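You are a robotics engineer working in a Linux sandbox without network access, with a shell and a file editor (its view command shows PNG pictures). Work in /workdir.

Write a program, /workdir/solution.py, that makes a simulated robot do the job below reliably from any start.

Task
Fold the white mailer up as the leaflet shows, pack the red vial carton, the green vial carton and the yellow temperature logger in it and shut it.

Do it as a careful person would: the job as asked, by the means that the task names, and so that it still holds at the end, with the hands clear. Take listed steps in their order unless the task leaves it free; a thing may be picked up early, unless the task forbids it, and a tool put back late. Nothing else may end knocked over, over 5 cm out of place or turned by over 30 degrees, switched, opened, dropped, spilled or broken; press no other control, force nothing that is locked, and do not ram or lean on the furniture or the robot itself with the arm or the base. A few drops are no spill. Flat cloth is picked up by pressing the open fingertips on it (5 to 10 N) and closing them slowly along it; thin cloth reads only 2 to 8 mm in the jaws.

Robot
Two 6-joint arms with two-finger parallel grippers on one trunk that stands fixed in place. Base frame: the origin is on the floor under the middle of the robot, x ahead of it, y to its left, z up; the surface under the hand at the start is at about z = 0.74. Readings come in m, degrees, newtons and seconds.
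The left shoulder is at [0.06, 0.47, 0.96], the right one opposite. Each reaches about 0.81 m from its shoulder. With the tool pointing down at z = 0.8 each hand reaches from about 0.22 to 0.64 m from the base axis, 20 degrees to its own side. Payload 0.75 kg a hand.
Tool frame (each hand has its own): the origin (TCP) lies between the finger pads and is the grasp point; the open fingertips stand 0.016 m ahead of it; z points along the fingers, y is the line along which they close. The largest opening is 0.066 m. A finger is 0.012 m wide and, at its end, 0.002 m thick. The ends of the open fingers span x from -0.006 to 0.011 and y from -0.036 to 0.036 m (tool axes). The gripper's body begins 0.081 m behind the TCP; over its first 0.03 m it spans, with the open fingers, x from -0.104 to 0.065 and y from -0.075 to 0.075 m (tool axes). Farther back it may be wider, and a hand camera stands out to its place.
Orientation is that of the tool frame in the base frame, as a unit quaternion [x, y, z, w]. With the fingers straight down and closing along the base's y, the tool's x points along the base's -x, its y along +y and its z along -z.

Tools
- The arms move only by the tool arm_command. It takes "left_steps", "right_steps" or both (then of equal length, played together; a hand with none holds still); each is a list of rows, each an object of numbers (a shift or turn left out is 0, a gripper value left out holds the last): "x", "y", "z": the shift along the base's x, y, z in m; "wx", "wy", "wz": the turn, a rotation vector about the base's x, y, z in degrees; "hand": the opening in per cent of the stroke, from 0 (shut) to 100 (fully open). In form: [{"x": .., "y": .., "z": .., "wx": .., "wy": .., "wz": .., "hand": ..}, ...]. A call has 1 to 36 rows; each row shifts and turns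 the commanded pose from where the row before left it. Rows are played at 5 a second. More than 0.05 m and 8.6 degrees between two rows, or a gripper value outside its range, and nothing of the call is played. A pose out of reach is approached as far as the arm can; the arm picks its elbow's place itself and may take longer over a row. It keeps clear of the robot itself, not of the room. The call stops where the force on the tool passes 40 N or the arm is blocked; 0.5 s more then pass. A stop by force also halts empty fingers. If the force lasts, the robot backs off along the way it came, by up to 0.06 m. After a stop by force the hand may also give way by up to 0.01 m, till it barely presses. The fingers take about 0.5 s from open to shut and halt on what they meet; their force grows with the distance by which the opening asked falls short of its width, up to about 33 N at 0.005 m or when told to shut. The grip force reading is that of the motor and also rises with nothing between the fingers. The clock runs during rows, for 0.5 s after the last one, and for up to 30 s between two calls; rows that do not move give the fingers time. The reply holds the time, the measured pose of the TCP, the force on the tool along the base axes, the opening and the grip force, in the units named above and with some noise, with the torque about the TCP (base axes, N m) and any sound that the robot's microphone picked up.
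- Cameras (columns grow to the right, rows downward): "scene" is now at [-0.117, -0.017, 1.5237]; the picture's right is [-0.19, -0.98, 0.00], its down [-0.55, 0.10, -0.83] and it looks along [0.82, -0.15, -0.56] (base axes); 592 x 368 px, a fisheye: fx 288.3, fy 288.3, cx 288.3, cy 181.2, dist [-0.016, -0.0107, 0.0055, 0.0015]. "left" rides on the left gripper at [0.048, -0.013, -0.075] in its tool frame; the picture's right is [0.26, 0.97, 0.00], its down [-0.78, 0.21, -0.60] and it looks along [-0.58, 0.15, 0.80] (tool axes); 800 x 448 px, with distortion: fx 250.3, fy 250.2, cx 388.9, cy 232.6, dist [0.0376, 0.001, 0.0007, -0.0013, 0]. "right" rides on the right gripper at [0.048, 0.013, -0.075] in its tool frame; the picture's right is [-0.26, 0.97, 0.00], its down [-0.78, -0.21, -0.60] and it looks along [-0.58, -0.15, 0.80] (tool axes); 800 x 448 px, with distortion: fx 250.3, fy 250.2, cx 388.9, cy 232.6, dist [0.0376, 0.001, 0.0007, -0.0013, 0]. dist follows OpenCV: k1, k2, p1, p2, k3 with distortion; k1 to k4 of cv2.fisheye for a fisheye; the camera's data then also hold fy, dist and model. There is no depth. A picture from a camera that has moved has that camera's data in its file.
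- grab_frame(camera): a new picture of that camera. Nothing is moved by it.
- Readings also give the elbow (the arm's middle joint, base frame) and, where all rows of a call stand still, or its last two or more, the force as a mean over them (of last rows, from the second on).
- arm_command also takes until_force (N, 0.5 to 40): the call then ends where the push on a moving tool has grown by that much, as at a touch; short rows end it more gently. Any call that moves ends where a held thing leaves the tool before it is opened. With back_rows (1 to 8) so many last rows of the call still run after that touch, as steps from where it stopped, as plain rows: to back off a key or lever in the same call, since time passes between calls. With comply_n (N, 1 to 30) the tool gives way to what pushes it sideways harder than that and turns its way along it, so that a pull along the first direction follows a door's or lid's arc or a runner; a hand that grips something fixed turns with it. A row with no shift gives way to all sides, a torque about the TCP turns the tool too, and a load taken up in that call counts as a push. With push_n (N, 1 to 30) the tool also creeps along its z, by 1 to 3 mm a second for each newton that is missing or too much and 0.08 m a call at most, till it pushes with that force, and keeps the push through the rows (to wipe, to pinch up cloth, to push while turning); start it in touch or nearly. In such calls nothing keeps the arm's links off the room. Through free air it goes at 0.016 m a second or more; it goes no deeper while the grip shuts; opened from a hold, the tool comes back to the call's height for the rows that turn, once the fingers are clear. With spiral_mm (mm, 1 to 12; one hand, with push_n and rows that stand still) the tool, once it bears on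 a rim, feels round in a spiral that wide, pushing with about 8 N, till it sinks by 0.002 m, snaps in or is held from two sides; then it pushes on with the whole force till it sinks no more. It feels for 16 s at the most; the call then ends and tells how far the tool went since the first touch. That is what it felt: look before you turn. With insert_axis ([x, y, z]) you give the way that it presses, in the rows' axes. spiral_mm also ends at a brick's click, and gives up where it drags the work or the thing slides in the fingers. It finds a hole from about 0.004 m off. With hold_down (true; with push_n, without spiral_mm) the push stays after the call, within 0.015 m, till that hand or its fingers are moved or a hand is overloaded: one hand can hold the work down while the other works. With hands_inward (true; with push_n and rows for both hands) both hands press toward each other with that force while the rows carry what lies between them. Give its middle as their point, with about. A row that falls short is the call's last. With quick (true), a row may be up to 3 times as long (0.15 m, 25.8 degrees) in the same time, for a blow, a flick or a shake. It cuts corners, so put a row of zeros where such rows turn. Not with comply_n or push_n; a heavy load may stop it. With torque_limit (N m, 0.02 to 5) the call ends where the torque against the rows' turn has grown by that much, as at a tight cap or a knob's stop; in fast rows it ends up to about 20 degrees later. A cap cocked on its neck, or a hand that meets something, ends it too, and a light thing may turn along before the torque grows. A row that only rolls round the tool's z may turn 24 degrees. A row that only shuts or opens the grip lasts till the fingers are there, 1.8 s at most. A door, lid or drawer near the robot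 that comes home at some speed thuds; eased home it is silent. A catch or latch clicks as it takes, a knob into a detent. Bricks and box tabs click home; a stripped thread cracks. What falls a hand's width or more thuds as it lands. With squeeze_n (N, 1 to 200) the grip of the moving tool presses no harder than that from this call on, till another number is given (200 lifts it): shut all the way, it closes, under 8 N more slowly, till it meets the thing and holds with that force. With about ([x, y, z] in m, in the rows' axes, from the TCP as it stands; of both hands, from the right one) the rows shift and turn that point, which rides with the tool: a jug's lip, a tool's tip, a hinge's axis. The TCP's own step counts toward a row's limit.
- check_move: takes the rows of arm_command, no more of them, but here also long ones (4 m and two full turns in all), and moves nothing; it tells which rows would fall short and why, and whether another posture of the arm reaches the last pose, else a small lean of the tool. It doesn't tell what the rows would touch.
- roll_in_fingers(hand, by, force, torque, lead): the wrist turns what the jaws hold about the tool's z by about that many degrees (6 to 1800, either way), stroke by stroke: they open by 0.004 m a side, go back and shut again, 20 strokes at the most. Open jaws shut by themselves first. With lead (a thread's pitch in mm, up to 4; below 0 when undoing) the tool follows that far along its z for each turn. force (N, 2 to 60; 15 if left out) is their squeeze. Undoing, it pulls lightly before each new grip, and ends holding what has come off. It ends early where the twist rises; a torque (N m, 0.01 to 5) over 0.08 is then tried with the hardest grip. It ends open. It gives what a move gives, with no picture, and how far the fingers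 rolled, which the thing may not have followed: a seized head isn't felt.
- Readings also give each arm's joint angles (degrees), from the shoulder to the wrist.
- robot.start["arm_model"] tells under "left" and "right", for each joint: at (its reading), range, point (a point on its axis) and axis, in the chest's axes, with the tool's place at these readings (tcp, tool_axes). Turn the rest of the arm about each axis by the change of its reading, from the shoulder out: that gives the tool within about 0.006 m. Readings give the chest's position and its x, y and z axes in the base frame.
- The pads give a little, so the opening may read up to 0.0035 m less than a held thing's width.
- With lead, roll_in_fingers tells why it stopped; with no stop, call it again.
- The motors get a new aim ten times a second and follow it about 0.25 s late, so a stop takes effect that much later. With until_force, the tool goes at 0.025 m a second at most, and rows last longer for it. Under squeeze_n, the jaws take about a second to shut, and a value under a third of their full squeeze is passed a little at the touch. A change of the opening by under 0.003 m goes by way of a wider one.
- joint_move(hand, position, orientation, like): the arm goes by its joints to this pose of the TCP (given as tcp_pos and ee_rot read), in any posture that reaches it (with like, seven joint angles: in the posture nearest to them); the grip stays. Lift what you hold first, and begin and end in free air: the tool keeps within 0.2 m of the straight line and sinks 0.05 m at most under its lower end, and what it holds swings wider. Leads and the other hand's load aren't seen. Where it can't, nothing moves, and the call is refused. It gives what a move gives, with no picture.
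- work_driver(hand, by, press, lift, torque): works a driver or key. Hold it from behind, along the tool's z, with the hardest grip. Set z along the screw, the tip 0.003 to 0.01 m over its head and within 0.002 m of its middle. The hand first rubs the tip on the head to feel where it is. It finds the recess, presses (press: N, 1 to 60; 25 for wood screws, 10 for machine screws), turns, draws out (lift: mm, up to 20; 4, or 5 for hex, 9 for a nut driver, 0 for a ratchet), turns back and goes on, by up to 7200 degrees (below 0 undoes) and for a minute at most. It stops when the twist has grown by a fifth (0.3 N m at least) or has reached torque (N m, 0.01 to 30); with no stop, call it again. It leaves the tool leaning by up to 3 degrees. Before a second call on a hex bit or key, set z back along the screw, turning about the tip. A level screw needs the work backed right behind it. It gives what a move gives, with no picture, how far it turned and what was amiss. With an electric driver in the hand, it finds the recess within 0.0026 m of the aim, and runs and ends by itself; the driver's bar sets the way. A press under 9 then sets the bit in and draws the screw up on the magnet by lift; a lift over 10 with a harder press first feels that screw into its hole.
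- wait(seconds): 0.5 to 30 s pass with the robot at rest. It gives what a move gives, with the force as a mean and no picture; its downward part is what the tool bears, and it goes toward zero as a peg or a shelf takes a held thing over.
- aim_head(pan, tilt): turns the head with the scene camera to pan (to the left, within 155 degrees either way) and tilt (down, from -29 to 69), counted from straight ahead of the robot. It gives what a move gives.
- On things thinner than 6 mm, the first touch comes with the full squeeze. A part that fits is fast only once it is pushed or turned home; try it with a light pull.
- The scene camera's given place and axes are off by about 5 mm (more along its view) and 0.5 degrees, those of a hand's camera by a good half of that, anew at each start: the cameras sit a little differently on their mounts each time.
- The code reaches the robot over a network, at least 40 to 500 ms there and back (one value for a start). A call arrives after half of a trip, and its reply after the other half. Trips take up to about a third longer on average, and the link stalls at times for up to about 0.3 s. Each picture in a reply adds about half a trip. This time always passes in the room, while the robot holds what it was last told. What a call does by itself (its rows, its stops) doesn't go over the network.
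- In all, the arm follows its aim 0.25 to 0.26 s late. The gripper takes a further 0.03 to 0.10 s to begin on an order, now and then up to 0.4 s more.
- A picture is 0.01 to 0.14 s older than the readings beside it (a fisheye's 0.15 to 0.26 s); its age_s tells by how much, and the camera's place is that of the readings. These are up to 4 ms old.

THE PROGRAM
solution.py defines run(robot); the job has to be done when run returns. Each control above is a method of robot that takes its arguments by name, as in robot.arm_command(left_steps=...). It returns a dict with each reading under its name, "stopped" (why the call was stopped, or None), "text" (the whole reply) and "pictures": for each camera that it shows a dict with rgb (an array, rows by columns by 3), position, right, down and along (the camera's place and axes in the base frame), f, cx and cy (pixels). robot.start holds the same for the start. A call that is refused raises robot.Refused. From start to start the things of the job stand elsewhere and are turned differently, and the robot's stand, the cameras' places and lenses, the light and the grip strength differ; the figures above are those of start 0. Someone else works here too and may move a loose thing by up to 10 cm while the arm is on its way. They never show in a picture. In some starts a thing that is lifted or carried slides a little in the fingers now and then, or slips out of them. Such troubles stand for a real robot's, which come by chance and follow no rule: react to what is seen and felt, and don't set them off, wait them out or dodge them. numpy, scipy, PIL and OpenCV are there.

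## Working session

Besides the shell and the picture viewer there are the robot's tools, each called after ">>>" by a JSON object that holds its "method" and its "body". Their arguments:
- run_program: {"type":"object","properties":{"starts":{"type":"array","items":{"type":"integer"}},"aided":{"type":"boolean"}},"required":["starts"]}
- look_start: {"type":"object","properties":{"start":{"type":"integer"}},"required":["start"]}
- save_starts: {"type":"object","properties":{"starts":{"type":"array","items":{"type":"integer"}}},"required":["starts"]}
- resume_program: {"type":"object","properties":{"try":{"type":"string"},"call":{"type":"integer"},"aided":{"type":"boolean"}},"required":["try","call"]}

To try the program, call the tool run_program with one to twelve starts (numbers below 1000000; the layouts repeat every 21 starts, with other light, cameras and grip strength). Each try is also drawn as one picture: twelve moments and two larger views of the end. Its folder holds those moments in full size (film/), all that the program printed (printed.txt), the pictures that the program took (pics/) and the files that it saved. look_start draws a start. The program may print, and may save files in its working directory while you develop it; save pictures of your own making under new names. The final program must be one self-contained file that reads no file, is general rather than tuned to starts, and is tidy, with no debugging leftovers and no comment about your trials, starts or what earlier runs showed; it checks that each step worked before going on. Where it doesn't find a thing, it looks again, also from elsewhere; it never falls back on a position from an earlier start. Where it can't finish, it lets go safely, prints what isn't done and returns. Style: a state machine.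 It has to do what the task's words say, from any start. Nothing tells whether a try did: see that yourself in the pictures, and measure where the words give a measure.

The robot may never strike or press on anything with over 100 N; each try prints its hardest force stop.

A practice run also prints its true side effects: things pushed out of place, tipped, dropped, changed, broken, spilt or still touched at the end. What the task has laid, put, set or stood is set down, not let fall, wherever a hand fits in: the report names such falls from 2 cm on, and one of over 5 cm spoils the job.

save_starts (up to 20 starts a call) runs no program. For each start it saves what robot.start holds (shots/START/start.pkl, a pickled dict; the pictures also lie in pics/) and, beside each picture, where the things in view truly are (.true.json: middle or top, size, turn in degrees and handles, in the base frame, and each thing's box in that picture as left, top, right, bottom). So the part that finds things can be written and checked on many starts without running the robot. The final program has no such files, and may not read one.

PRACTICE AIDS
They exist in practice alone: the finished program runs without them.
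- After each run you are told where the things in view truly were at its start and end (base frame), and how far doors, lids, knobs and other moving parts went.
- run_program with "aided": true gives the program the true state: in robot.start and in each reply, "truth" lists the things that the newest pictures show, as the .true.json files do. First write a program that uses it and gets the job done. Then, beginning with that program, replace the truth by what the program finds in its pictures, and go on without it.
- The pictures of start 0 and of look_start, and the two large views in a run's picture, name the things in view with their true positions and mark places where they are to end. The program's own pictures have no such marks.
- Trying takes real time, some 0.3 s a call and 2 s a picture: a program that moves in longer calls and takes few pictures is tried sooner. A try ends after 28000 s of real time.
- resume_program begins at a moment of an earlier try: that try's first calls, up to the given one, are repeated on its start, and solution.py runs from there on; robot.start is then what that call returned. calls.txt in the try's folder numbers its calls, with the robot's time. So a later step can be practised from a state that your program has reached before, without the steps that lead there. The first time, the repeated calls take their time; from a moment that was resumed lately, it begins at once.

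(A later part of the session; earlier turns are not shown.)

```bash
cd /workdir && ls . dev tools runs && wc -l dev/*.py
```

```text
.:
dev
pics
runs
shots
solution.py
start0
tools
v

dev:
calib.py
debug.py
e1.py
e2.py
e3.py
e4.py
e5.py
job0.py
kin.py
lib0.py
model.py
parts.txt
rig.py
view.py

runs:
003_start0
004_start0
005_start0
006_start0
007_start0
007_start1
008_start0
009_start0
010_start0
011_start0
012_start0
013_start0
014_start0

tools:
build.py
cal.py
common.py
fric.py
grip.py
mont.py
parts.py
rect.py
summ.py
t1.py
t2.py
t3.py
tips.py
vis0.py
   37 dev/calib.py
   59 dev/debug.py
   14 dev/e1.py
    9 dev/e2.py
   25 dev/e3.py
   14 dev/e4.py
   19 dev/e5.py
   32 dev/job0.py
  104 dev/kin.py
   45 dev/lib0.py
   99 dev/model.py
  204 dev/rig.py
  159 dev/view.py
  820 total
```

```bash
cd /workdir && cat dev/kin.py dev/rig.py dev/model.py
```

```text
import numpy as np
import cv2
from scipy.ndimage import gaussian_filter, map_coordinates
from scipy.spatial.transform import Rotation

SIDES = ('left', 'right')
JOINTS = [0, 1, 3, 4, 5, 6]          # the readings list a fixed joint too


# ---------------------------------------------------------------- geometry

def unit(v):
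    v = np.asarray(v, float)
    return v / np.linalg.norm(v)


def cross(a, b):
    return np.array([a[1] * b[2] - a[2] * b[1], a[2] * b[0] - a[0] * b[2], a[0] * b[1] - a[1] * b[0]])


def rotm(w):
    """Rotation matrix of a rotation vector in radians."""
    return cv2.Rodrigues(np.asarray(w, float).reshape(3, 1))[0]


def rotv(R):
    return Rotation.from_matrix(R[:3, :3]).as_rotvec()


def frame(p=(0, 0, 0), R=None):
    T = np.eye(4)
    T[:3, 3] = p
    if R is not None:
        T[:3, :3] = R
    return T


def inv(T):
    return frame(-T[:3, :3].T @ T[:3, 3], T[:3, :3].T)


def apply(T, P):
    return np.asarray(P, float) @ T[:3, :3].T + T[:3, 3]


def turn(axis, degrees, point=(0, 0, 0)):
    """The motion that turns about an axis through a point."""
    R = rotm(unit(axis) * np.radians(degrees))
    return frame(point - R @ np.asarray(point, float), R)


def shift(x, y, z):
    return frame((x, y, z))


def blend(A, B, t):
    R = rotm(t * rotv(B[:3, :3] @ A[:3, :3].T)) @ A[:3, :3]
    return frame(A[:3, 3] + t * (B[:3, 3] - A[:3, 3]), R)


def gap(A, B):
    """Distance (m) and angle (degrees) between two poses."""
    return np.linalg.norm(A[:3, 3] - B[:3, 3]), np.degrees(np.linalg.norm(rotv(A[:3, :3] @ B[:3, :3].T)))


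class Chain:
    """Kinematics of one arm, from the model that the robot reports."""

    def __init__(self, model, chest):
        self.at = np.radians(np.array(model['at'])[JOINTS])
        self.limits = np.radians(np.array(model['range'])[JOINTS])
        self.points = apply(chest, np.array(model['point'])[JOINTS])
        self.axes = np.array([chest[:3, :3] @ unit(model['axis'][j]) for j in JOINTS])
        self.tool = chest @ frame(model['tcp'], Rotation.from_matrix(np.array(model['tool_axes']).T).as_matrix())

    def links(self, q):
        """Tool pose, and a point on each joint's axis with that axis."""
        R, t, points, axes = np.eye(3), np.zeros(3), [], []
        for p, a, d in zip(self.points, self.axes, q - self.at):
            points.append(R @ p + t)
            axes.append(R @ a)
            R = R @ rotm(a * d)
            t = points[-1] - R @ p
        return frame(t, R) @ self.tool, np.array(points), np.array(axes)

    def fk(self, q):
        return self.links(q)[0]

    def jacobian(self, q):
        T, points, axes = self.links(q)
        return T, np.vstack([np.cross(axes, T[:3, 3] - points).T, axes.T])

    def ik(self, target, q):
        """Joint angles nearest to q for a tool pose, and what is left of the error (m)."""
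        scale = np.array([1, 1, 1, 0.2, 0.2, 0.2])
        for _ in range(60):
            T, J = self.jacobian(q)
            e = np.r_[target[:3, 3] - T[:3, 3], rotv(target[:3, :3] @ T[:3, :3].T)] * scale
            if np.linalg.norm(e) < 2e-5:
                break
            J = J * scale[:, None]
            d = np.linalg.solve(J.T @ J + (1e-6 + 0.01 * e @ e) * np.eye(6), J.T @ e)
            q = np.clip(q + d / max(1, np.abs(d).max() / 0.4), *self.limits.T)
        return q, np.linalg.norm(e)


# ---------------------------------------------------------------- the arms

TIP = shift(0.0034, 0, 0.016)        # the middle of the fingertips, in the tool frame
STROKE = 0.066
# How far a joint's command has to lead it, going down and going up in angle.
LEAD = np.radians([[-0.2, -1.85, -0.65, -0.2, -0.35, -0.3], [0.2, 0.0, 0.05, 0.3, 0.3, 0.3]])
STIFFNESS = np.array([130.0, 170, 230, 15, 45, 12])      # of the joints, N m/rad
# Errors of one arm: joint offsets, the camera's turn on its mount, the shift of the hand, sag of two joints.
ERROR_SIGMA = np.r_[np.radians([1, 1.5, 1.5, 2, 2, 2]), np.radians([0.3] * 3), [0.0015] * 3, np.radians([1.5] * 2)]


def aim(p, along, closing):
    """Fingertip pose: at p, the fingers pointing along a direction and closing along (about) another."""
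    z = unit(along)
    y = unit(np.asarray(closing, float) - z * np.dot(closing, z))
    return frame(p, np.array([cross(y, z), y, z]).T)


class Hand:
    """One arm: its readings, its command, and how its true pose differs from the read one."""

    def __init__(self, side, start):
        self.side = side
        self.sign = 1 if side == 'left' else -1
        self.chain = Chain(start['arm_model'][side], frame(start['chest position'], np.array(start['chest axes']).T))
        self.error = np.zeros(len(ERROR_SIGMA))
        self.read(start)
        self.mount = inv(self.tcp) @ View(start['pictures'][side]).reported
        self.mount_read = self.mount
        self.stopped()

    def read(self, reply):
        self.tcp = frame(reply[self.side + '_tcp_pos'], Rotation.from_quat(reply[self.side + '_ee_rot']).as_matrix())
        self.q = self.chain.ik(self.tcp, np.radians(np.array(reply[self.side + '_joint angles'])[JOINTS]))[0]
        self.width = reply[self.side + '_gripper_width']
        self.force = np.array(reply[self.side + '_wrist_force'])

    def offsets(self, q, error):
        _, points, axes = self.chain.links(q)
        lever = lambda j, k: cross(points[k] - points[j], (0, 0, -1)) @ axes[j]
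        sag = [0, error[12] * (lever(1, 2) + 2 * lever(1, 5) - 1.2), error[13] * (3 * lever(2, 5) - 0.8), 0, 0, 0]
        return error[:6] + sag

    def true_tcp(self, q, error=None):
        error = self.error if error is None else error
        return self.chain.fk(q + self.offsets(q, error)) @ frame(error[9:12])

    def camera(self, q, error=None):
        error = self.error if error is None else error
        turned = rotm(error[6:9])
        tip = TIP[:3, 3]
        return self.true_tcp(q, error) @ frame(tip - turned @ tip, turned) @ self.mount

    @property
    def tip(self):
        """True pose of the fingertips."""
        return self.true_tcp(self.q) @ TIP

    @property
    def aimed(self):
        """Where the fingertips were last told to be."""
        return self.true_tcp(self.goal) @ TIP

    def joints_for(self, tip, q):
        """Joint readings at which the fingertips truly have this pose, and by how much that falls short."""
        q, miss = self.chain.ik(tip @ inv(TIP) @ frame(-self.error[9:12]), q + self.error[:6])
        return q - self.offsets(q - self.error[:6], self.error), miss

    def row_to(self, goal, lead):
        """The row that commands these joint readings, with this lead over the friction."""
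        T, J = self.chain.jacobian(goal)
        load = J.T @ np.r_[self.push, cross(T[:3, :3] @ TIP[:3, 3], self.push)]
        T = self.chain.fk(goal + lead + load / STIFFNESS)
        d, w = T[:3, 3] - self.command[:3, 3], np.degrees(rotv(T @ inv(self.command)))
        self.command, self.goal, self.lead = T, goal, lead
        return {key: float(value) for key, value in zip(('x', 'y', 'z', 'wx', 'wy', 'wz'), np.r_[d, w])}

    def row_along(self, goal):
        return self.row_to(goal, np.clip(self.lead + 10 * (goal - self.goal), *LEAD))

    def stopped(self):
        self.command, self.goal, self.lead, self.push = self.tcp, self.q, np.zeros(6), np.zeros(3)


def split_long_rows(rows):
    """Cuts rows (hand -> list) that are longer than the robot takes into equal parts."""
    out = {hand: [] for hand in rows}
    for both in zip(*rows.values()):
        size = max(np.linalg.norm([row.get(key, 0) for key in keys]) / limit for row in both
                   for keys, limit in ((('x', 'y', 'z'), 0.049), (('wx', 'wy', 'wz'), 8.5)))
        parts = int(size) + 1
        for hand, row in zip(rows, both):
            out[hand] += [{key: value if key == 'hand' else value / parts for key, value in row.items()}] * parts
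    return out


class Trouble(Exception):
    """A step did not work."""


class Rig:
    """Both arms and the cameras."""

    def __init__(self, robot):
        self.robot = robot
        self.reply = robot.start
        self.hands = {side: Hand(side, robot.start) for side in SIDES}
        self.left, self.right = self.hands['left'], self.hands['right']

    def take(self, reply):
        self.reply = reply
        for hand in self.hands.values():
            hand.read(reply)
        return reply

    def jump(self, hand, tip):
        """Goes by the joints through free air; afterwards the commanded pose is known exactly."""
        q, _ = hand.joints_for(tip, hand.q)
        T = hand.chain.fk(q)
        self.take(self.robot.joint_move(hand=hand.side, position=T[:3, 3].tolist(),
                                        orientation=Rotation.from_matrix(T[:3, :3]).as_quat().tolist(),
                                        like=np.degrees(np.insert(q, 2, 0)).tolist()))
        hand.command, hand.goal, hand.lead = T, hand.q, q - hand.q

    def play(self, rows, **options):
        """Plays rows for one or both hands; returns why it was stopped, or None."""
        rows = split_long_rows(rows)
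        count = len(next(iter(rows.values())))
        for first in range(0, count, 36):
            steps = {hand.side + '_steps': part[first:first + 36] for hand, part in rows.items()}
            reply = self.take(self.robot.arm_command(**steps, **options))
            why = reply['stopped'] or ('out of reach' if 'out of reach' in reply['text'] else None)
            if why:
                for hand in rows:
                    if reply['stopped'] or f'{hand.side} hand out of reach' in reply['text']:
                        hand.stopped()
                return why
        return None

    def move(self, paths, speed=0.12, spin=30, opening=None, push=None, settle=0, **options):
        """Takes the fingertips along paths (hand -> pose or list of poses, of equal lengths)."""
        paths = {hand: [hand.aimed] + (path if isinstance(path, list) else [path]) for hand, path in paths.items()}
        legs = len(next(iter(paths.values()))) - 1
        cost = [max(max(d / speed, a / spin) for d, a in (gap(path[i], path[i + 1]) for path in paths.values()))
                for i in range(legs)]
        clock = np.r_[0, np.cumsum(np.array(cost) + 1e-6)]
        count = int(np.ceil(clock[-1] * 5))
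        goals = {hand: [] for hand in paths}
        for hand, path in paths.items():
            q = hand.goal
            for t in np.arange(1, count + 1) * clock[-1] / count:
                i = min(np.searchsorted(clock, t) - 1, legs - 1)
                q, miss = hand.joints_for(blend(path[i], path[i + 1], (t - clock[i]) / (clock[i + 1] - clock[i])), q)
                if miss > 0.003:
                    raise Trouble(f'the {hand.side} hand cannot reach {np.round(path[i + 1][:3, 3], 3)}')
                goals[hand].append(q)
        rows = {hand: [] for hand in paths}
        for hand in paths:
            before, after = hand.push, np.array((push or {}).get(hand, (0, 0, 0)), float)
            for i, q in enumerate(goals[hand]):
                hand.push = before + (after - before) * min(1, (i + 1) / min(count, 3))
                rows[hand].append(hand.row_along(q))
        for hand, width in (opening or {}).items():
            rows[hand][0]['hand'] = float(np.clip(100 * width / STROKE, 0, 100))
        why = self.play(rows, **options)
        if not why and settle:
            self.settle(list(paths), settle)
        return why

    def settle(self, hands, tries=2, within=0.001):
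        """Corrects for what the friction has left between goal and reading."""
        for _ in range(tries):
            rows = {}
            for hand in hands:
                off = gap(hand.tip, hand.aimed)
                if off[0] > within or off[1] > 1.0:
                    e = hand.goal - hand.q
                    edge = np.where(e > 0, np.maximum(LEAD[1], hand.lead), np.minimum(LEAD[0], hand.lead))
                    near = np.abs(edge - hand.lead) < np.radians(0.25)
                    lead = np.where(near, hand.lead + e, edge)
                    lead = np.where(np.abs(e) < np.radians(0.07), hand.lead, lead)
                    rows[hand] = [hand.row_to(hand.goal, np.clip(lead, LEAD[0] - 0.015, LEAD[1] + 0.015)), {'x': 0}]
            if not rows:
                return
            self.play(rows)

    def grip(self, widths, **options):
        self.play({hand: [{'hand': float(np.clip(100 * w / STROKE, 0, 100))}, {'x': 0}] for hand, w in widths.items()},
                  **options)

    def look(self, hand=None):
        """A picture from a hand (with the camera's true pose) or from the head."""
        name = hand.side if hand else 'scene'
        reply = self.robot.grab_frame(camera=name)
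        view = View(reply['pictures'][name])
        view.hand = hand
        if hand:
            view.q = hand.chain.ik(view.reported @ inv(hand.mount_read), hand.q)[0]
            view.pose = hand.camera(view.q)
            view.opening = hand.width
        debug_view(self, view, reply)
        return view


# ---------------------------------------------------------------- the mailer
# Its frame: origin on the table under the middle of the floor, x toward the lid, y left, z up.

CARD = 0.003
TABLE = 0.74


def mirrored(half):
    return half + [(u, -v) for u, v in reversed(half)]


def build_panels():
    """name -> (parent, a point of the crease, its axis, outline), all as on the flat blank."""
    table = {'floor': (None, (0, 0), (1, 0), mirrored([(-54, 93), (54, 93)])),
             'front': ('floor', (-54, 0), (0, 1), mirrored([(-117, 90), (-54, 90)])),
             'back': ('floor', (54, 0), (0, -1), mirrored([(54, 90), (117, 90)])),
             'lid': ('back', (117, 0), (0, -1), mirrored([(117, 82), (221.5, 82)])),
             'tuck': ('lid', (221.5, 0), (0, -1),
                      mirrored([(221.5, 77.5), (258, 77.5), (268, 75), (275.5, 67), (277.5, 58)]))}
    ear = [(57, 90), (57, 135), (61, 139), (99.5, 139), (113.5, 114), (115, 90)]
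    for s, side in ((1, 'left'), (-1, 'right')):
        for name, parent, v, shape in (
                ('front ear', 'front', 90, [(-u, v) for u, v in reversed(ear)]),
                ('back ear', 'back', 90, ear),
                ('outer', 'floor', 93.2, [(-55, 93.2), (-55, 156.3), (55, 156.3), (55, 93.2)]),
                ('top', side + ' outer', 156.3, [(-51, 156.3), (-51, 163.1), (51, 163.1), (51, 156.3)]),
                ('inner', side + ' top', 163.1, [(-51, 163.1), (-48, 224), (48, 224), (51, 163.1)]),
                ('wing', 'lid', 82, [(120, 82), (125, 98), (135, 111), (148, 124), (164, 135.5), (196, 135.5),
                                     (215, 82)])):
            table[side + ' ' + name] = (parent, (0, s * v), (s, 0), [(a, s * b) for a, b in shape[::s]])
    return {name: (parent, np.r_[np.array(point) / 1000, CARD / 2], np.r_[axis, 0.0], np.array(shape) / 1000)
            for name, (parent, point, axis, shape) in table.items()}


PANELS = build_panels()


def folded(name, angles):
    """Takes points of a panel from the flat blank to where they are with the creases at these angles."""
    parent, point, axis, _ = PANELS[name]
    if parent is None:
        return np.eye(4)
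    return folded(parent, angles) @ turn(axis, angles.get(name, 0), point)


def blank_edges():
    """The flat blank's free edges and its slots."""
    runs = [[(277.5, 0), (277.5, 58), (275.5, 67), (268, 75), (258, 77.5), (224, 77.5)],
            [(214, 85), (196, 135.5), (164, 135.5), (148, 124), (135, 111), (125, 98)],
            [(114.8, 95), (113.5, 114), (99.5, 139), (62, 139)], [(55, 141), (55, 154)],
            [(50.7, 165), (48, 224), (40, 224)], [(14, 224), (-14, 224)], [(-40, 224), (-48, 224), (-50.7, 165)],
            [(-55, 154), (-55, 141)], [(-62, 139), (-99.5, 139), (-113.5, 114), (-114.8, 95)],
            [(-117, 88), (-117, 13)]]
    runs += [[(u - 11.5, 89), (u + 11.5, 89), (u + 11.5, 84), (u - 11.5, 84), (u - 11.5, 89)] for u in (-27.5, 27.5)]
    segments = []
    for run in runs:
        for a, b in zip(run, run[1:]):
            du, dv = unit(np.subtract(b, a))
            for s in (1, -1):
                segments.append(((a[0] / 1e3, s * a[1] / 1e3, CARD), (b[0] / 1e3, s * b[1] / 1e3, CARD),
                                 (dv, -s * du, 0)))
    return sample_edges(segments, 0.004)


BLANK_EDGES = blank_edges()


def on_table(x, y, yaw, z=TABLE):
    return shift(x, y, z) @ turn((0, 0, 1), yaw)


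def yaw_of(T):
    return np.degrees(np.arctan2(T[1, 0], T[0, 0]))


def find_blank(view):
    """Rough place of the flat blank in a picture, by laying its shape over the table's plane; or None."""
    cell = 0.004
    x, y = np.arange(-0.1, 0.85, cell), np.arange(-0.6, 0.6, cell)
    X, Y = np.meshgrid(x, y, indexing='ij')
    px = view.project(np.stack([X, Y, np.full_like(X, TABLE)], -1))
    grey = np.where(view.inside(px), view.sample(view.pale, px), 0)
    desk = grey[(X > 0.25) & (X < 0.62) & (np.abs(Y) < 0.45) & (grey > 0)]
    low, high = np.percentile(desk, [35, 93])
    white = np.where(grey > (low + high) / 2, 1, np.where(grey > 0.65 * low, -1, 0)).astype(np.float32)
    half, best = 76, (0, None)
    for yaw in range(-90, 91, 3):
        R = turn((0, 0, 1), yaw)[:2, :2]
        shape = np.zeros((2 * half + 1,) * 2, np.uint8)
        for panel in PANELS.values():
            cv2.fillPoly(shape, [np.round((panel[3] @ R.T)[:, ::-1] / cell + half).astype(np.int32)], 1)
        kernel = 2.0 * shape - cv2.dilate(shape, np.ones((11, 11), np.uint8))
        score = cv2.filter2D(white, -1, kernel.astype(np.float32), borderType=cv2.BORDER_CONSTANT)
        i, j = np.unravel_index(np.argmax(score), score.shape)
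        if score[i, j] / np.abs(kernel).sum() > best[0]:
            best = (score[i, j] / np.abs(kernel).sum(), on_table(x[i], y[j], yaw))
    return best[1] if best[0] > 0.4 else None
```

```bash
cd /workdir && cat dev/view.py dev/calib.py dev/debug.py dev/job0.py dev/e4.py tools/build.py tools/mont.py tools/common.py
```

```text
# ---------------------------------------------------------------- pictures

class View:
    """One picture with its lens and the camera pose that the robot reported."""

    def __init__(self, pic):
        self.rgb = np.asarray(pic['rgb'])
        self.height, self.width = self.rgb.shape[:2]
        axes = np.array([pic['right'], pic['down'], pic['along']], float).T
        self.reported = frame(pic['position'], Rotation.from_matrix(axes).as_matrix())
        self.pose = self.reported
        self.focal = np.array([pic['f'], pic.get('fy', pic['f'])], float)
        self.centre = np.array([pic['cx'], pic['cy']], float)
        self.dist = np.r_[pic.get('dist', []), np.zeros(5)][:5]
        self.fisheye = pic.get('model') == 'fisheye'
        self.pale = gaussian_filter(self.rgb.min(2).astype(np.float32), 0.7)
        self.bright = gaussian_filter(self.rgb.max(2).astype(np.float32), 0.7)

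    def pixels(self, X):
        """Pixels of points given in the camera's frame."""
        z = np.maximum(X[..., 2], 1e-3)
        x, y, k = X[..., 0] / z, X[..., 1] / z, self.dist
        r2 = x * x + y * y
        if self.fisheye:
            r = np.sqrt(r2) + 1e-12
            t = np.arctan(r)
            s = t * (1 + k[0] * t ** 2 + k[1] * t ** 4 + k[2] * t ** 6 + k[3] * t ** 8) / r
            xd, yd = x * s, y * s
        else:
            r2 = np.minimum(r2, 20)
            s = 1 + k[0] * r2 + k[1] * r2 ** 2 + k[4] * r2 ** 3
            xd = x * s + 2 * k[2] * x * y + k[3] * (r2 + 2 * x * x)
            yd = y * s + k[2] * (r2 + 2 * y * y) + 2 * k[3] * x * y
        return np.stack([xd, yd], -1) * self.focal + self.centre

    def project(self, P):
        return self.pixels(apply(inv(self.pose), P))

    def inside(self, px, margin=3):
        return ((px[..., 0] > margin) & (px[..., 0] < self.width - 1 - margin)
                & (px[..., 1] > margin) & (px[..., 1] < self.height - 1 - margin))

    def rays(self, px):
        """Base-frame directions of pixels."""
        px = np.asarray(px, float).reshape(-1, 1, 2)
        K = np.array([[self.focal[0], 0, self.centre[0]], [0, self.focal[1], self.centre[1]], [0, 0, 1]])
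        if self.fisheye:
            xy = cv2.fisheye.undistortPoints(px, K, self.dist[:4].copy())
        else:
            xy = cv2.undistortPoints(px, K, self.dist)
        return np.c_[xy.reshape(-1, 2), np.ones(len(px))] @ self.pose[:3, :3].T

    def on_plane(self, px, z):
        d = self.rays(px)
        return self.pose[:3, 3] + d * ((z - self.pose[2, 3]) / np.minimum(d[:, 2], -1e-3))[:, None]

    def sample(self, image, px):
        return map_coordinates(image, [px[..., 1], px[..., 0]], order=1, mode='nearest')

    def normals(self, X, tangent, outward):
        """Pixels of edge points (camera frame) and the edges' outward normals in the picture."""
        px = self.pixels(X)
        t = self.pixels(X + 1e-3 * tangent) - px
        n = np.c_[t[:, 1], -t[:, 0]] / (np.linalg.norm(t, axis=1)[:, None] + 1e-9)
        side = ((self.pixels(X + 1e-3 * outward) - px) * n).sum(1)
        return px, n * np.where(side < 0, -1, 1)[:, None]

    def find_steps(self, image, px, n, reach, least, floor=None):
        """Along each normal, the strongest fall of the image (not to below floor): offsets, and which were found."""
        s = np.arange(-reach - 2, reach + 2.1, 0.5)
        line = self.sample(image, px[:, None] + n[:, None] * s[None, :, None])
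        fall = line[:, :-4] - line[:, 4:]
        if floor is not None:
            fall = np.where(np.c_[line[:, 8:], np.repeat(line[:, -1:], 4, 1)] > floor, fall, 0)
        k = np.clip(np.argmax(fall, 1), 1, fall.shape[1] - 2)
        i = np.arange(len(k))
        bend = fall[i, k - 1] - 2 * fall[i, k] + fall[i, k + 1]
        fine = 0.25 * (fall[i, k - 1] - fall[i, k + 1]) / np.where(bend < -1e-6, bend, -1e9)
        offset = s[2:-2][k] + np.clip(fine, -0.5, 0.5)
        return offset, (fall[i, k] > least) & (np.abs(offset) < reach) & self.inside(px)


def sample_edges(segments, spacing):
    """Points, tangents and outward normals along (start, end, outward) segments."""
    P, T, N = [], [], []
    for a, b, out in segments:
        a, b = np.asarray(a, float), np.asarray(b, float)
        n = max(1, int(np.linalg.norm(b - a) / spacing))
        for t in (np.arange(n) + 0.5) / n:
            P.append(a + t * (b - a))
            T.append(unit(b - a))
            N.append(out)
    return np.array(P), np.array(T), np.array(N, float)


def nudged(T, d):
    """A pose shifted by d[:3] and turned by d[3:] about its own origin, along the outer axes."""
    return frame(T[:3, 3] + d[:3], rotm(d[3:]) @ T[:3, :3])


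def fit_camera(view, pose, edges, image, reaches, sigma, least, floor=None):
    """Camera pose (in the edges' frame) that lays the model's edges on the picture's.

    Returns the pose, its information matrix, and the number of edge points that agree."""
    P, T, N = edges
    start, prior = pose, np.diag(1 / np.repeat(sigma, 3) ** 2)
    for reach in reaches:
        R = pose[:3, :3]
        X = apply(inv(pose), P)
        px, n = view.normals(X, T @ R, N @ R)
        offset, ok = view.find_steps(image, px, n, reach, least, floor)
        ok &= X[:, 2] > 0.02
        goal, n, Q = (px + n * offset[:, None])[ok], n[ok], P[ok]

        def misses(camera):
            return ((view.pixels(apply(inv(camera), Q)) - goal) * n).sum(1)

        for _ in range(4):
            r = misses(pose)
            J = np.stack([(misses(nudged(pose, d)) - r) / 1e-5 for d in np.eye(6) * 1e-5], 1)
            scale = 0.2 * reach + 0.1
            w = 1 / (scale ** 2 + r ** 2)
            info = J.T @ (J * w[:, None])
            away = np.r_[pose[:3, 3] - start[:3, 3], rotv(pose @ inv(start))]
            pose = nudged(pose, -np.linalg.solve(info + prior, J.T @ (w * r) + prior @ away))
    return pose, info, int((np.abs(misses(pose)) < 0.8).sum())


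def finger_edges(width, shape=None):
    """The outline of both fingertips as the hand's own camera sees it, in the tool frame."""
    far0, far1, near0, near1, pad, back, rise = FINGER if shape is None else shape
    segments = []
    for s in (-1, 1):
        y = width / 2
        segments += [((far0, s * (y + rise), 0.015), (far1, s * (y + pad), -0.012), (-1, 0, 0)),
                     ((near0, s * (y + rise + 0.002), 0.015), (near1, s * (y + back), -0.012), (1, s, 0))]
        segments += [((far0 + 0.002, s * (y + rise), 0.016), (near0 - 0.002, s * (y + rise), 0.016), (0, 0, 1))] * 3
    return sample_edges(segments, 0.0015)


FINGER = (-0.0018, -0.0111, 0.0085, 0.0144, 0.0026, 0.0124, 0.0002)


def fit_mount(view, mount, width, shape=None):
    """Where the camera sits on its hand, from the fingertips in its picture."""
    edges = P, T, N = finger_edges(width, shape)
    dark = -np.log(view.bright + 10)
    steps = np.arange(-0.009, 0.0091, 0.001)
    trials = np.stack(np.meshgrid(steps, steps, steps[::2]), -1).reshape(-1, 3)
    R = mount[:3, :3]
    X = apply(inv(mount), P)
    n = view.normals(X, T @ R, N @ R)[1]
    px = view.pixels(X[None] - trials[:, None])
    score = np.clip(view.sample(dark, px - 2 * n) - view.sample(dark, px + 2 * n), -0.3, 0.5).mean(1)
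    guess = mount @ frame(trials[np.argmax(score)])
    image = -np.minimum(view.bright, 140)
    return fit_camera(view, guess, edges, image, (5, 3, 2), (0.005, np.radians(0.02)), 4)


# ---------------------------------------------------------------- calibration on the flat blank

def sight_blank(view, box, wide=True):
    """Fits the flat blank in a hand's picture. Returns the camera's pose in its frame and the fit's weight."""
    floor = 0.55 * np.median(view.pale[view.pale > 45])
    reaches = (30, 20, 12, 8, 5, 3, 3) if wide else (10, 6, 4, 3, 3)
    pose, info, count = fit_camera(view, inv(box) @ view.pose, BLANK_EDGES, view.pale, reaches,
                                   (0.006, np.radians(1.5)), 14, min(floor, 48))
    return (pose, info) if count > 90 else None


def calibrate(hands, sightings, box):
    """Finds the arms' errors and the blank's place that agree best with all sightings."""
    from_x = lambda x: shift(0, 0, x[3]) @ box @ shift(x[0], x[1], 0) @ turn((0, 0, 1), np.degrees(x[2]))
    size = len(ERROR_SIGMA)
    play = np.diag(np.r_[[0.0007] * 3, [np.radians(0.15)] * 3] ** 2)
    weights = [np.linalg.cholesky(np.linalg.inv(4 * np.linalg.inv(info) + play)).T for _, _, info in sightings]

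    def residuals(x):
        errors = {hand: x[4 + size * i:4 + size * (i + 1)] for i, hand in enumerate(hands)}
        out = [x[:4] / (0.05, 0.05, 0.2, 0.002)] + [e / ERROR_SIGMA for e in errors.values()]
        for (view, pose, _), weight in zip(sightings, weights):
            model = inv(from_x(x)) @ view.hand.camera(view.q, errors[view.hand])
            out.append(weight @ np.r_[model[:3, 3] - pose[:3, 3], rotv(model @ inv(pose))])
        return np.concatenate(out)

    x = np.r_[np.zeros(4), np.concatenate([hand.error for hand in hands])]
    for _ in range(3):
        r = residuals(x)
        J = np.stack([(residuals(x + d) - r) / 1e-5 for d in np.eye(len(x)) * 1e-5], 1)
        w = 1 / np.sqrt(1 + (r / 3) ** 2)
        x = x - np.linalg.lstsq(J * w[:, None], r * w, rcond=None)[0]
    for i, hand in enumerate(hands):
        hand.error = x[4 + size * i:4 + size * (i + 1)]
    return from_x(x), float(np.sqrt(np.mean(residuals(x) ** 2)))
import pickle
np.set_printoptions(suppress=True, precision=1, linewidth=200)
LOG = []
TRUTH = {}
def debug_view(rig, view, reply):
    name = view.hand.side if view.hand else 'scene'
    rig.last_truth = reply.get('truth') or []
    for t in reply.get('truth') or []:
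        TRUTH[t['name'].replace('white mailer ', '')] = dict(t, time=rig.reply['time'])
    LOG.append(dict(cam=name, pic=reply['pictures'][name], pose=view.pose, truth=reply.get('truth'), time=rig.reply['time'],
                    q={s: h.q for s, h in rig.hands.items()}, lead={s: h.lead for s, h in rig.hands.items()}, tip={s: h.tip for s, h in rig.hands.items()},
                    width={s: h.width for s, h in rig.hands.items()}, box=getattr(rig, 'box', None)))
def debug_save():
    pickle.dump(LOG, open('log.pkl', 'wb'))
import base64
RESUME = None
class Counted:
    def __init__(s, robot, n=0): s._r = robot; s.n = n; s.start = robot.start; s.Refused = robot.Refused
    def __getattr__(s, k):
        f = getattr(s._r, k)
        def g(**kw):
            s.n += 1
            r = f(**kw)
            odd = [l for l in r['text'].split('\n') if not l.startswith(('time:', 'left_', 'right_', 'chest ', 'head pan', 'taken', 'left joints allow', 'right joints allow', 'truth'))]
            if odd: print(f'<{s.n}>', ' / '.join(odd)[:400])
            return r
        return g
import io, types
class _P(pickle.Pickler):
    def persistent_id(s, o):
        if isinstance(o, type) and o.__module__ == Rig.__module__: return o.__name__
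        if isinstance(o, Counted): return 'ROBOT'
    def reducer_override(s, o):
        if isinstance(o, View): return (int, ())
        if type(o).__module__ == Rig.__module__ and not isinstance(o, (type, Counted)): return (object.__new__, (type(o),), o.__dict__)
        return NotImplemented
def checkpoint(rig, name, extra=None):
    rig.reply = {k: v for k, v in rig.reply.items() if k != 'pictures'}
    with open(f'ck_{name}.pkl', 'wb') as f: _P(f).dump((rig.robot.n, rig, extra))
    print('CHECKPOINT', name, rig.robot.n, 't', rig.reply['time'])
def make_rig(robot):
    c = Counted(robot)
    if RESUME is None:
        return Rig(c), None
    class U(pickle.Unpickler):
        def persistent_load(s, n): return c if n == 'ROBOT' else globals()[n]
    c.n, rig, extra = U(io.BytesIO(base64.b64decode(RESUME))).load()
    return rig, extra
def angles_now(rig, *names):
    T = {t['name'].replace('white mailer ', ''): t for t in rig.last_truth}
    s = ' '.join(f"{n}={t['now']:.0f}" for n, t in T.items() if 'now' in t and (abs(t['now']) > 0.5 or n in names))
    m = T.get('white mailer')
    return s + (f" | box {m['centre']} {m['yaw']} tilt {m['tilt']}" if m else '')
def report(rig, tag, hand=None, cam='none'):
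    if cam != 'none': rig.look(cam)
    else: rig.last_truth = rig.reply.get('truth') or []
    extra = ''
    if hand: extra = f"tip {(inv(rig.box) @ hand.tip)[:3, 3] * 1e3} off {(inv(rig.box) @ hand.tip - inv(rig.box) @ hand.aimed)[:3, 3] * 1e3} F {hand.force}"
    print(f"[{rig.robot.n}] {tag}", extra, angles_now(rig))
def finger(p, along, closing, which, width):
    """Fingertip pose that has the end of one finger's pad (which = +-1 along the closing line) at p."""
    return aim(p, along, closing) @ shift(0, -which * width / 2, 0)

def park(hand):
    return aim((0.33, hand.sign * 0.36, 1.02), (0, 0, -1), (0, 1, 0))

def survey(rig):
    for hand in rig.hands.values():
        rig.jump(hand, park(hand))
    rig.take(rig.robot.aim_head(pan=0, tilt=48))
    box = find_blank(rig.look())
    print('blank', box[:3, 3] * 1e3, yaw_of(box))
    seen = []
    for hand in rig.hands.values():
        s = hand.sign
        c = box[:3, 3]
        for k, (p, lean, roll) in enumerate((((0.02, 0.10, 0.15), (-0.35, -0.35), 0), ((0.0, 0.10, 0.10), (0, -0.35), 70), ((0.0, 0.06, 0.08), (0, -0.8), 0))):
            along = (lean[0], s * lean[1], -1)
            rig.move({hand: aim(c + np.array(p) * (1, s, 1), along, (0, 1, 0)) @ turn((0, 0, 1), s * roll)}, speed=0.2, spin=38)
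            view = rig.look(hand)
            if k == 0:
                hand.mount_read = inv(hand.tcp) @ view.reported
                hand.mount, _, n = fit_mount(view, hand.mount_read, hand.width)
                view.pose = hand.camera(view.q)
            fit = sight_blank(view, box)
            if fit:
                seen.append((view, *fit))
                box, rms = calibrate(list(rig.hands.values()), seen, box)
            print(hand.side, fit is not None, rms, box[:3, 3] * 1e3, yaw_of(box))
        rig.move({hand: aim(c + (0, s * 0.22, 0.14), (0, -s * 0.5, -1), (0, 1, 0))}, speed=0.2)
    rig.box = box
def run(robot):
  try:
    rig,_=make_rig(robot); B=rig.box; L,R=rig.left,rig.right
    f=lambda v,z,W=0.066: B@finger((0.08,-v,z),(0,0.4,-1),(0,1,1),-1,W)
    def rep(t):
        report(rig,t,None,R); print('    finger',(inv(B)@R.tip@shift(0,-R.width/2,0))[:3,3]*1e3,'w',R.width,rig.reply['right_grasp_force'],R.force)
    rig.move({R:[f(0.147,0.01)]}); 
    rig.move({R:f(0.143,0.0005)},speed=0.02,settle=2); rep('down')
    rig.grip({R:0},squeeze_n=6); rep('squeeze')
    for v,z in ((0.143,0.008),(0.141,0.016),(0.136,0.026),(0.128,0.033)):
        rig.move({R:f(v,z)},speed=0.02); rep(f'up {z}')
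    rig.move({R:f(0.18,0.03)},opening={R:0.066}); rep('released')
    checkpoint(rig,'ear')
  finally: debug_save()
import sys,base64,os
os.chdir('/workdir')
# build.py exp [ckpt file]
src=''.join(open(f'dev/{f}.py').read()+'\n' for f in open('dev/parts.txt').read().split()+['debug']+sys.argv[1].split(','))
if len(sys.argv)>2:
    src=src.replace('RESUME = None','RESUME = %r'%base64.b64encode(open(sys.argv[2],'rb').read()).decode())
open('solution.py','w').write(src); compile(src,'s','exec')
import cv2,numpy as np,glob,sys,os
# usage: mont.py rundir pattern/list cols scale
d=sys.argv[1]; sel=sys.argv[2]; cols=int(sys.argv[3]); sc=float(sys.argv[4])
f=sorted(glob.glob(d+'/pics/*.png'))
f=[n for n in f if not os.path.basename(n).startswith('000')]
if sel!='all':
    if sel in('left','right','scene'): f=[n for n in f if sel in os.path.basename(n)]
    else: f=[f[i] for i in eval(sel)]
W,H=int(800*sc),int(448*sc); a=[]
for n in f:
    im=cv2.imread(n)
    if 'scene' in n: im=im[120:300,140:460]
    else: im=im[::-1,::-1]
    im=cv2.resize(im,(W,H),interpolation=cv2.INTER_AREA if im.shape[1]>W else cv2.INTER_CUBIC)
    cv2.putText(im,os.path.basename(n)[:-4],(3,14),0,0.5,(0,255,255),1); a.append(im)
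while len(a)%cols: a.append(a[0]*0)
cv2.imwrite('v/a.png',np.vstack([np.hstack(a[i:i+cols]) for i in range(0,len(a),cols)]))
import sys,pickle,json,os
for f in open('/workdir/dev/parts.txt').read().split(): exec(compile(open(f'/workdir/dev/{f}.py').read(),f,'exec'))
np.set_printoptions(suppress=True,precision=2,linewidth=200)
```

```bash
cd /workdir && cat runs/014_start0/printed.txt | head -50; cat runs/014_start0/calls.txt | tail -30 | cut -c1-300; cat dev/e3.py dev/e5.py; ls runs/014_start0 runs/014_start0/*
```

```text
[45] down   | box [0.324, -0.028, 0.741] -106.0 tilt 0
    finger [ 82.9 -99.6   3.1] w 0.0649 0.0 [8.  9.7 0.8]
[47] squeeze  right back ear=1 | box [0.324, -0.028, 0.741] -106.0 tilt 0
    finger [ 84.7 -77.1  13.1] w 0.0001 12.9 [-0.9  0.3 -0.6]
[49] up 0.008  right back ear=1 | box [0.324, -0.028, 0.741] -106.0 tilt 0
    finger [ 76.8 -78.   13.1] w 0.0001 12.6 [-3.3 -3.6 -2.2]
[51] up 0.016  right back ear=1 | box [0.324, -0.028, 0.741] -106.0 tilt 0
    finger [ 76.3 -72.8  17.4] w 0.0001 12.6 [-2.1 -2.6 -5.8]
[53] up 0.026  right back ear=1 | box [0.324, -0.028, 0.741] -106.0 tilt 0
    finger [ 75.1 -69.1  24. ] w 0.0001 12.7 [-0.4 -1.8 -6.9]
[55] up 0.033  right back ear=1 | box [0.324, -0.028, 0.741] -106.0 tilt 0
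    finger [ 75.5 -61.2  31. ] w 0.0001 12.7 [-0.1 -1.3 -8.4]
[57] released  right back ear=1 | box [0.324, -0.028, 0.741] -106.0 tilt 0
    finger [  76.6 -141.2   17.9] w 0.0661 0.1 [ 7.9  7.5 -6. ]
CHECKPOINT ear 57 t 60.4
28 34.0 s arm_command
29 35.2 s arm_command
30 36.3 s arm_command
31 37.4 s arm_command
32 37.5 s grab_frame
33 38.6 s arm_command
34 39.6 s arm_command
35 39.7 s grab_frame
36 41.0 s arm_command
37 41.1 s grab_frame
38 42.4 s arm_command
39 42.5 s grab_frame
40 44.0 s arm_command
41 45.1 s arm_command
42 46.3 s arm_command
43 47.5 s arm_command
44 48.5 s arm_command
45 48.6 s grab_frame
46 53.5 s arm_command
47 53.6 s grab_frame
48 54.7 s arm_command
49 54.8 s grab_frame
50 56.1 s arm_command
51 56.2 s grab_frame
52 57.5 s arm_command
53 57.6 s grab_frame
54 59.0 s arm_command
55 59.1 s grab_frame
56 60.4 s arm_command
57 60.5 s grab_frame
import pickle
def run(robot):
    st=robot.start; rng=np.random.default_rng(0); out=[]
    ch={h:Chain(st['arm_model'][h],frame(st['chest position'])) for h in SIDES}
    T={};q={}
    for h,s in (('left',1),('right',-1)):
        T[h]=frame([0.3,s*0.16,0.90],turn([1,0,0],-s*20)[:3,:3]@np.diag([-1.,1,-1]))
        r=robot.joint_move(hand=h,position=list(T[h][:3,3]),orientation=list(Rotation.from_matrix(T[h][:3,:3]).as_quat()))
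        q[h]=ch[h].ik(T[h],np.radians(np.array(r[h+'_joint angles'])[JOINTS]))[0]
    q0=dict(q)
    for i in range(40):
        rows={}; amp=[5,5,1,2][i%4]; n=[3,10][(i//4)%2]; rec={}
        for h in SIDES:
            qn=(q0[h] if amp==5 else q[h])+np.radians(rng.uniform(-amp,amp,6))*[1,1,1.5,2,2,2]*(1 if amp==5 else 0.6)
            rows[h+'_steps']=[]
            for k in range(n):
                Tn=ch[h].fk(q[h]+(qn-q[h])*(k+1)/n); d=Tn[:3,3]-T[h][:3,3]; w=np.degrees(rotv(Tn[:3,:3]@T[h][:3,:3].T)); T[h]=Tn
                rows[h+'_steps'].append(dict(x=d[0],y=d[1],z=d[2],wx=w[0],wy=w[1],wz=w[2]))
            rec[h]=(qn-q[h],qn); q[h]=qn
        r=robot.arm_command(quick=True,**rows)
        r2=robot.wait(seconds=1.0)
        for h in SIDES:
            m=[ch[h].ik(frame(x[h+'_tcp_pos'],Rotation.from_quat(x[h+'_ee_rot']).as_matrix()),q[h])[0] for x in (r,r2)]
            out.append((h,n,*rec[h],*m,np.radians(np.array(r2[h+'_joint angles'])[JOINTS])))
    pickle.dump(out,open('log.pkl','wb'))
def run(robot):
  try:
    rig,_=make_rig(robot); R=rig.right; out=[]; rng=np.random.default_rng(1)
    def rec(): out.append((R.goal+R.lead,R.q,R.force,np.array(rig.reply['right_ft_torque'])))
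    rig.grip({R:0}); rig.move({R:R.aimed@shift(0,0,-0.01)}); print((R.tip-R.aimed)[:3,3]*1e3)
    for p,along in (((0.48,-0.27),(0.4,0.3,-1)),((0.30,-0.32),(0,0,-1))):
        f=lambda z: aim((*p,z),along,(0,1,0))
        rig.move({R:[f(0.85),f(0.76)]}); rec(); rig.move({R:f(0.739)},speed=0.03); rec(); print(R.tip[:3,3]*1e3)
        q=R.q.copy()
        base=np.array([0,0.016,0.005,0,0,0])
        for i in range(22):
            lead=base+np.radians(rng.uniform(-1,1,6)*[0.4,0.6,0.4,0.6,0.6,0.6])
            if rig.play({R:[R.row_to(q,lead),{'x':0},{'x':0},{'x':0}]}): break
            rec()
        rig.move({R:f(0.85)}); print((R.tip-R.aimed)[:3,3]*1e3)
    f=lambda z: aim((0.24,-0.32,z),(0.2,0.4,-1),(0,1,0))
    for z in (0.85,0.8,0.76,0.745,0.85):
        rig.move({R:f(z)}); print(z,(R.tip-R.aimed)[:3,3]*1e3,np.degrees(R.q),np.degrees(R.goal))
  finally: pickle.dump(out,open('log.pkl','wb'))
runs/014_start0/calls.txt
runs/014_start0/ck_ear.pkl
runs/014_start0/film.png
runs/014_start0/log.pkl
runs/014_start0/printed.txt
runs/014_start0/solution.py

runs/014_start0:
calls.txt
ck_ear.pkl
film
film.png
log.pkl
pics
printed.txt
solution.py

runs/014_start0/film:
00_23s.png
01_29s.png
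02_29s.png
03_35s.png
04_41s.png
05_41s.png
06_46s.png
07_46s.png
08_53s.png
09_59s.png
10_59s.png
11_61s.png

runs/014_start0/pics:
055_right.json
055_right.png
058_right.json
058_right.png
060_right.json
060_right.png
062_right.json
062_right.png
064_right.json
064_right.png
067_right.json
067_right.png
069_right.json
069_right.png
```

>>> {"method": "look_start", "body": {"start": 0}}

```text
time: 0.0
left_tcp_pos: [0.3303, 0.1282, 0.9985]
left_ee_rot: [0.001, 1.0, 0.005, -0.003]
left_wrist_force: [-0.1, -0.3, -0.2]
left_ft_torque: [-0.02, -0.06, -0.02]
left_gripper_width: 0.0659
left_grasp_force: 0.0
left_joint angles: [51.7, 16.0, 0.0, 80.4, 0.0, 84.3, 51.6]
left_elbow: [0.1469, 0.3602, 1.2331]
right_tcp_pos: [0.33, -0.1286, 1.0161]
right_ee_rot: [-0.001, 1.0, -0.005, -0.004]
right_wrist_force: [0.1, 0.5, 0.8]
right_ft_torque: [-0.04, 0.01, 0.0]
right_gripper_width: 0.0659
right_grasp_force: 0.0
right_joint angles: [51.7, 15.6, 0.0, 77.7, 0.0, 87.4, 51.5]
right_elbow: [0.1441, -0.3613, 1.233]
chest position: [-0.0, -0.0, 0.9601]
chest axes: [[1.0, 0.0, 0.0], [0.0, 1.0, 0.0], [0.0, 0.0, 1.0]]
head pan, tilt: [-10.7, 33.8]
pictures: runs/015_start0/pics/000_scene.png, runs/015_start0/pics/000_right.png, runs/015_start0/pics/000_left.png
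```

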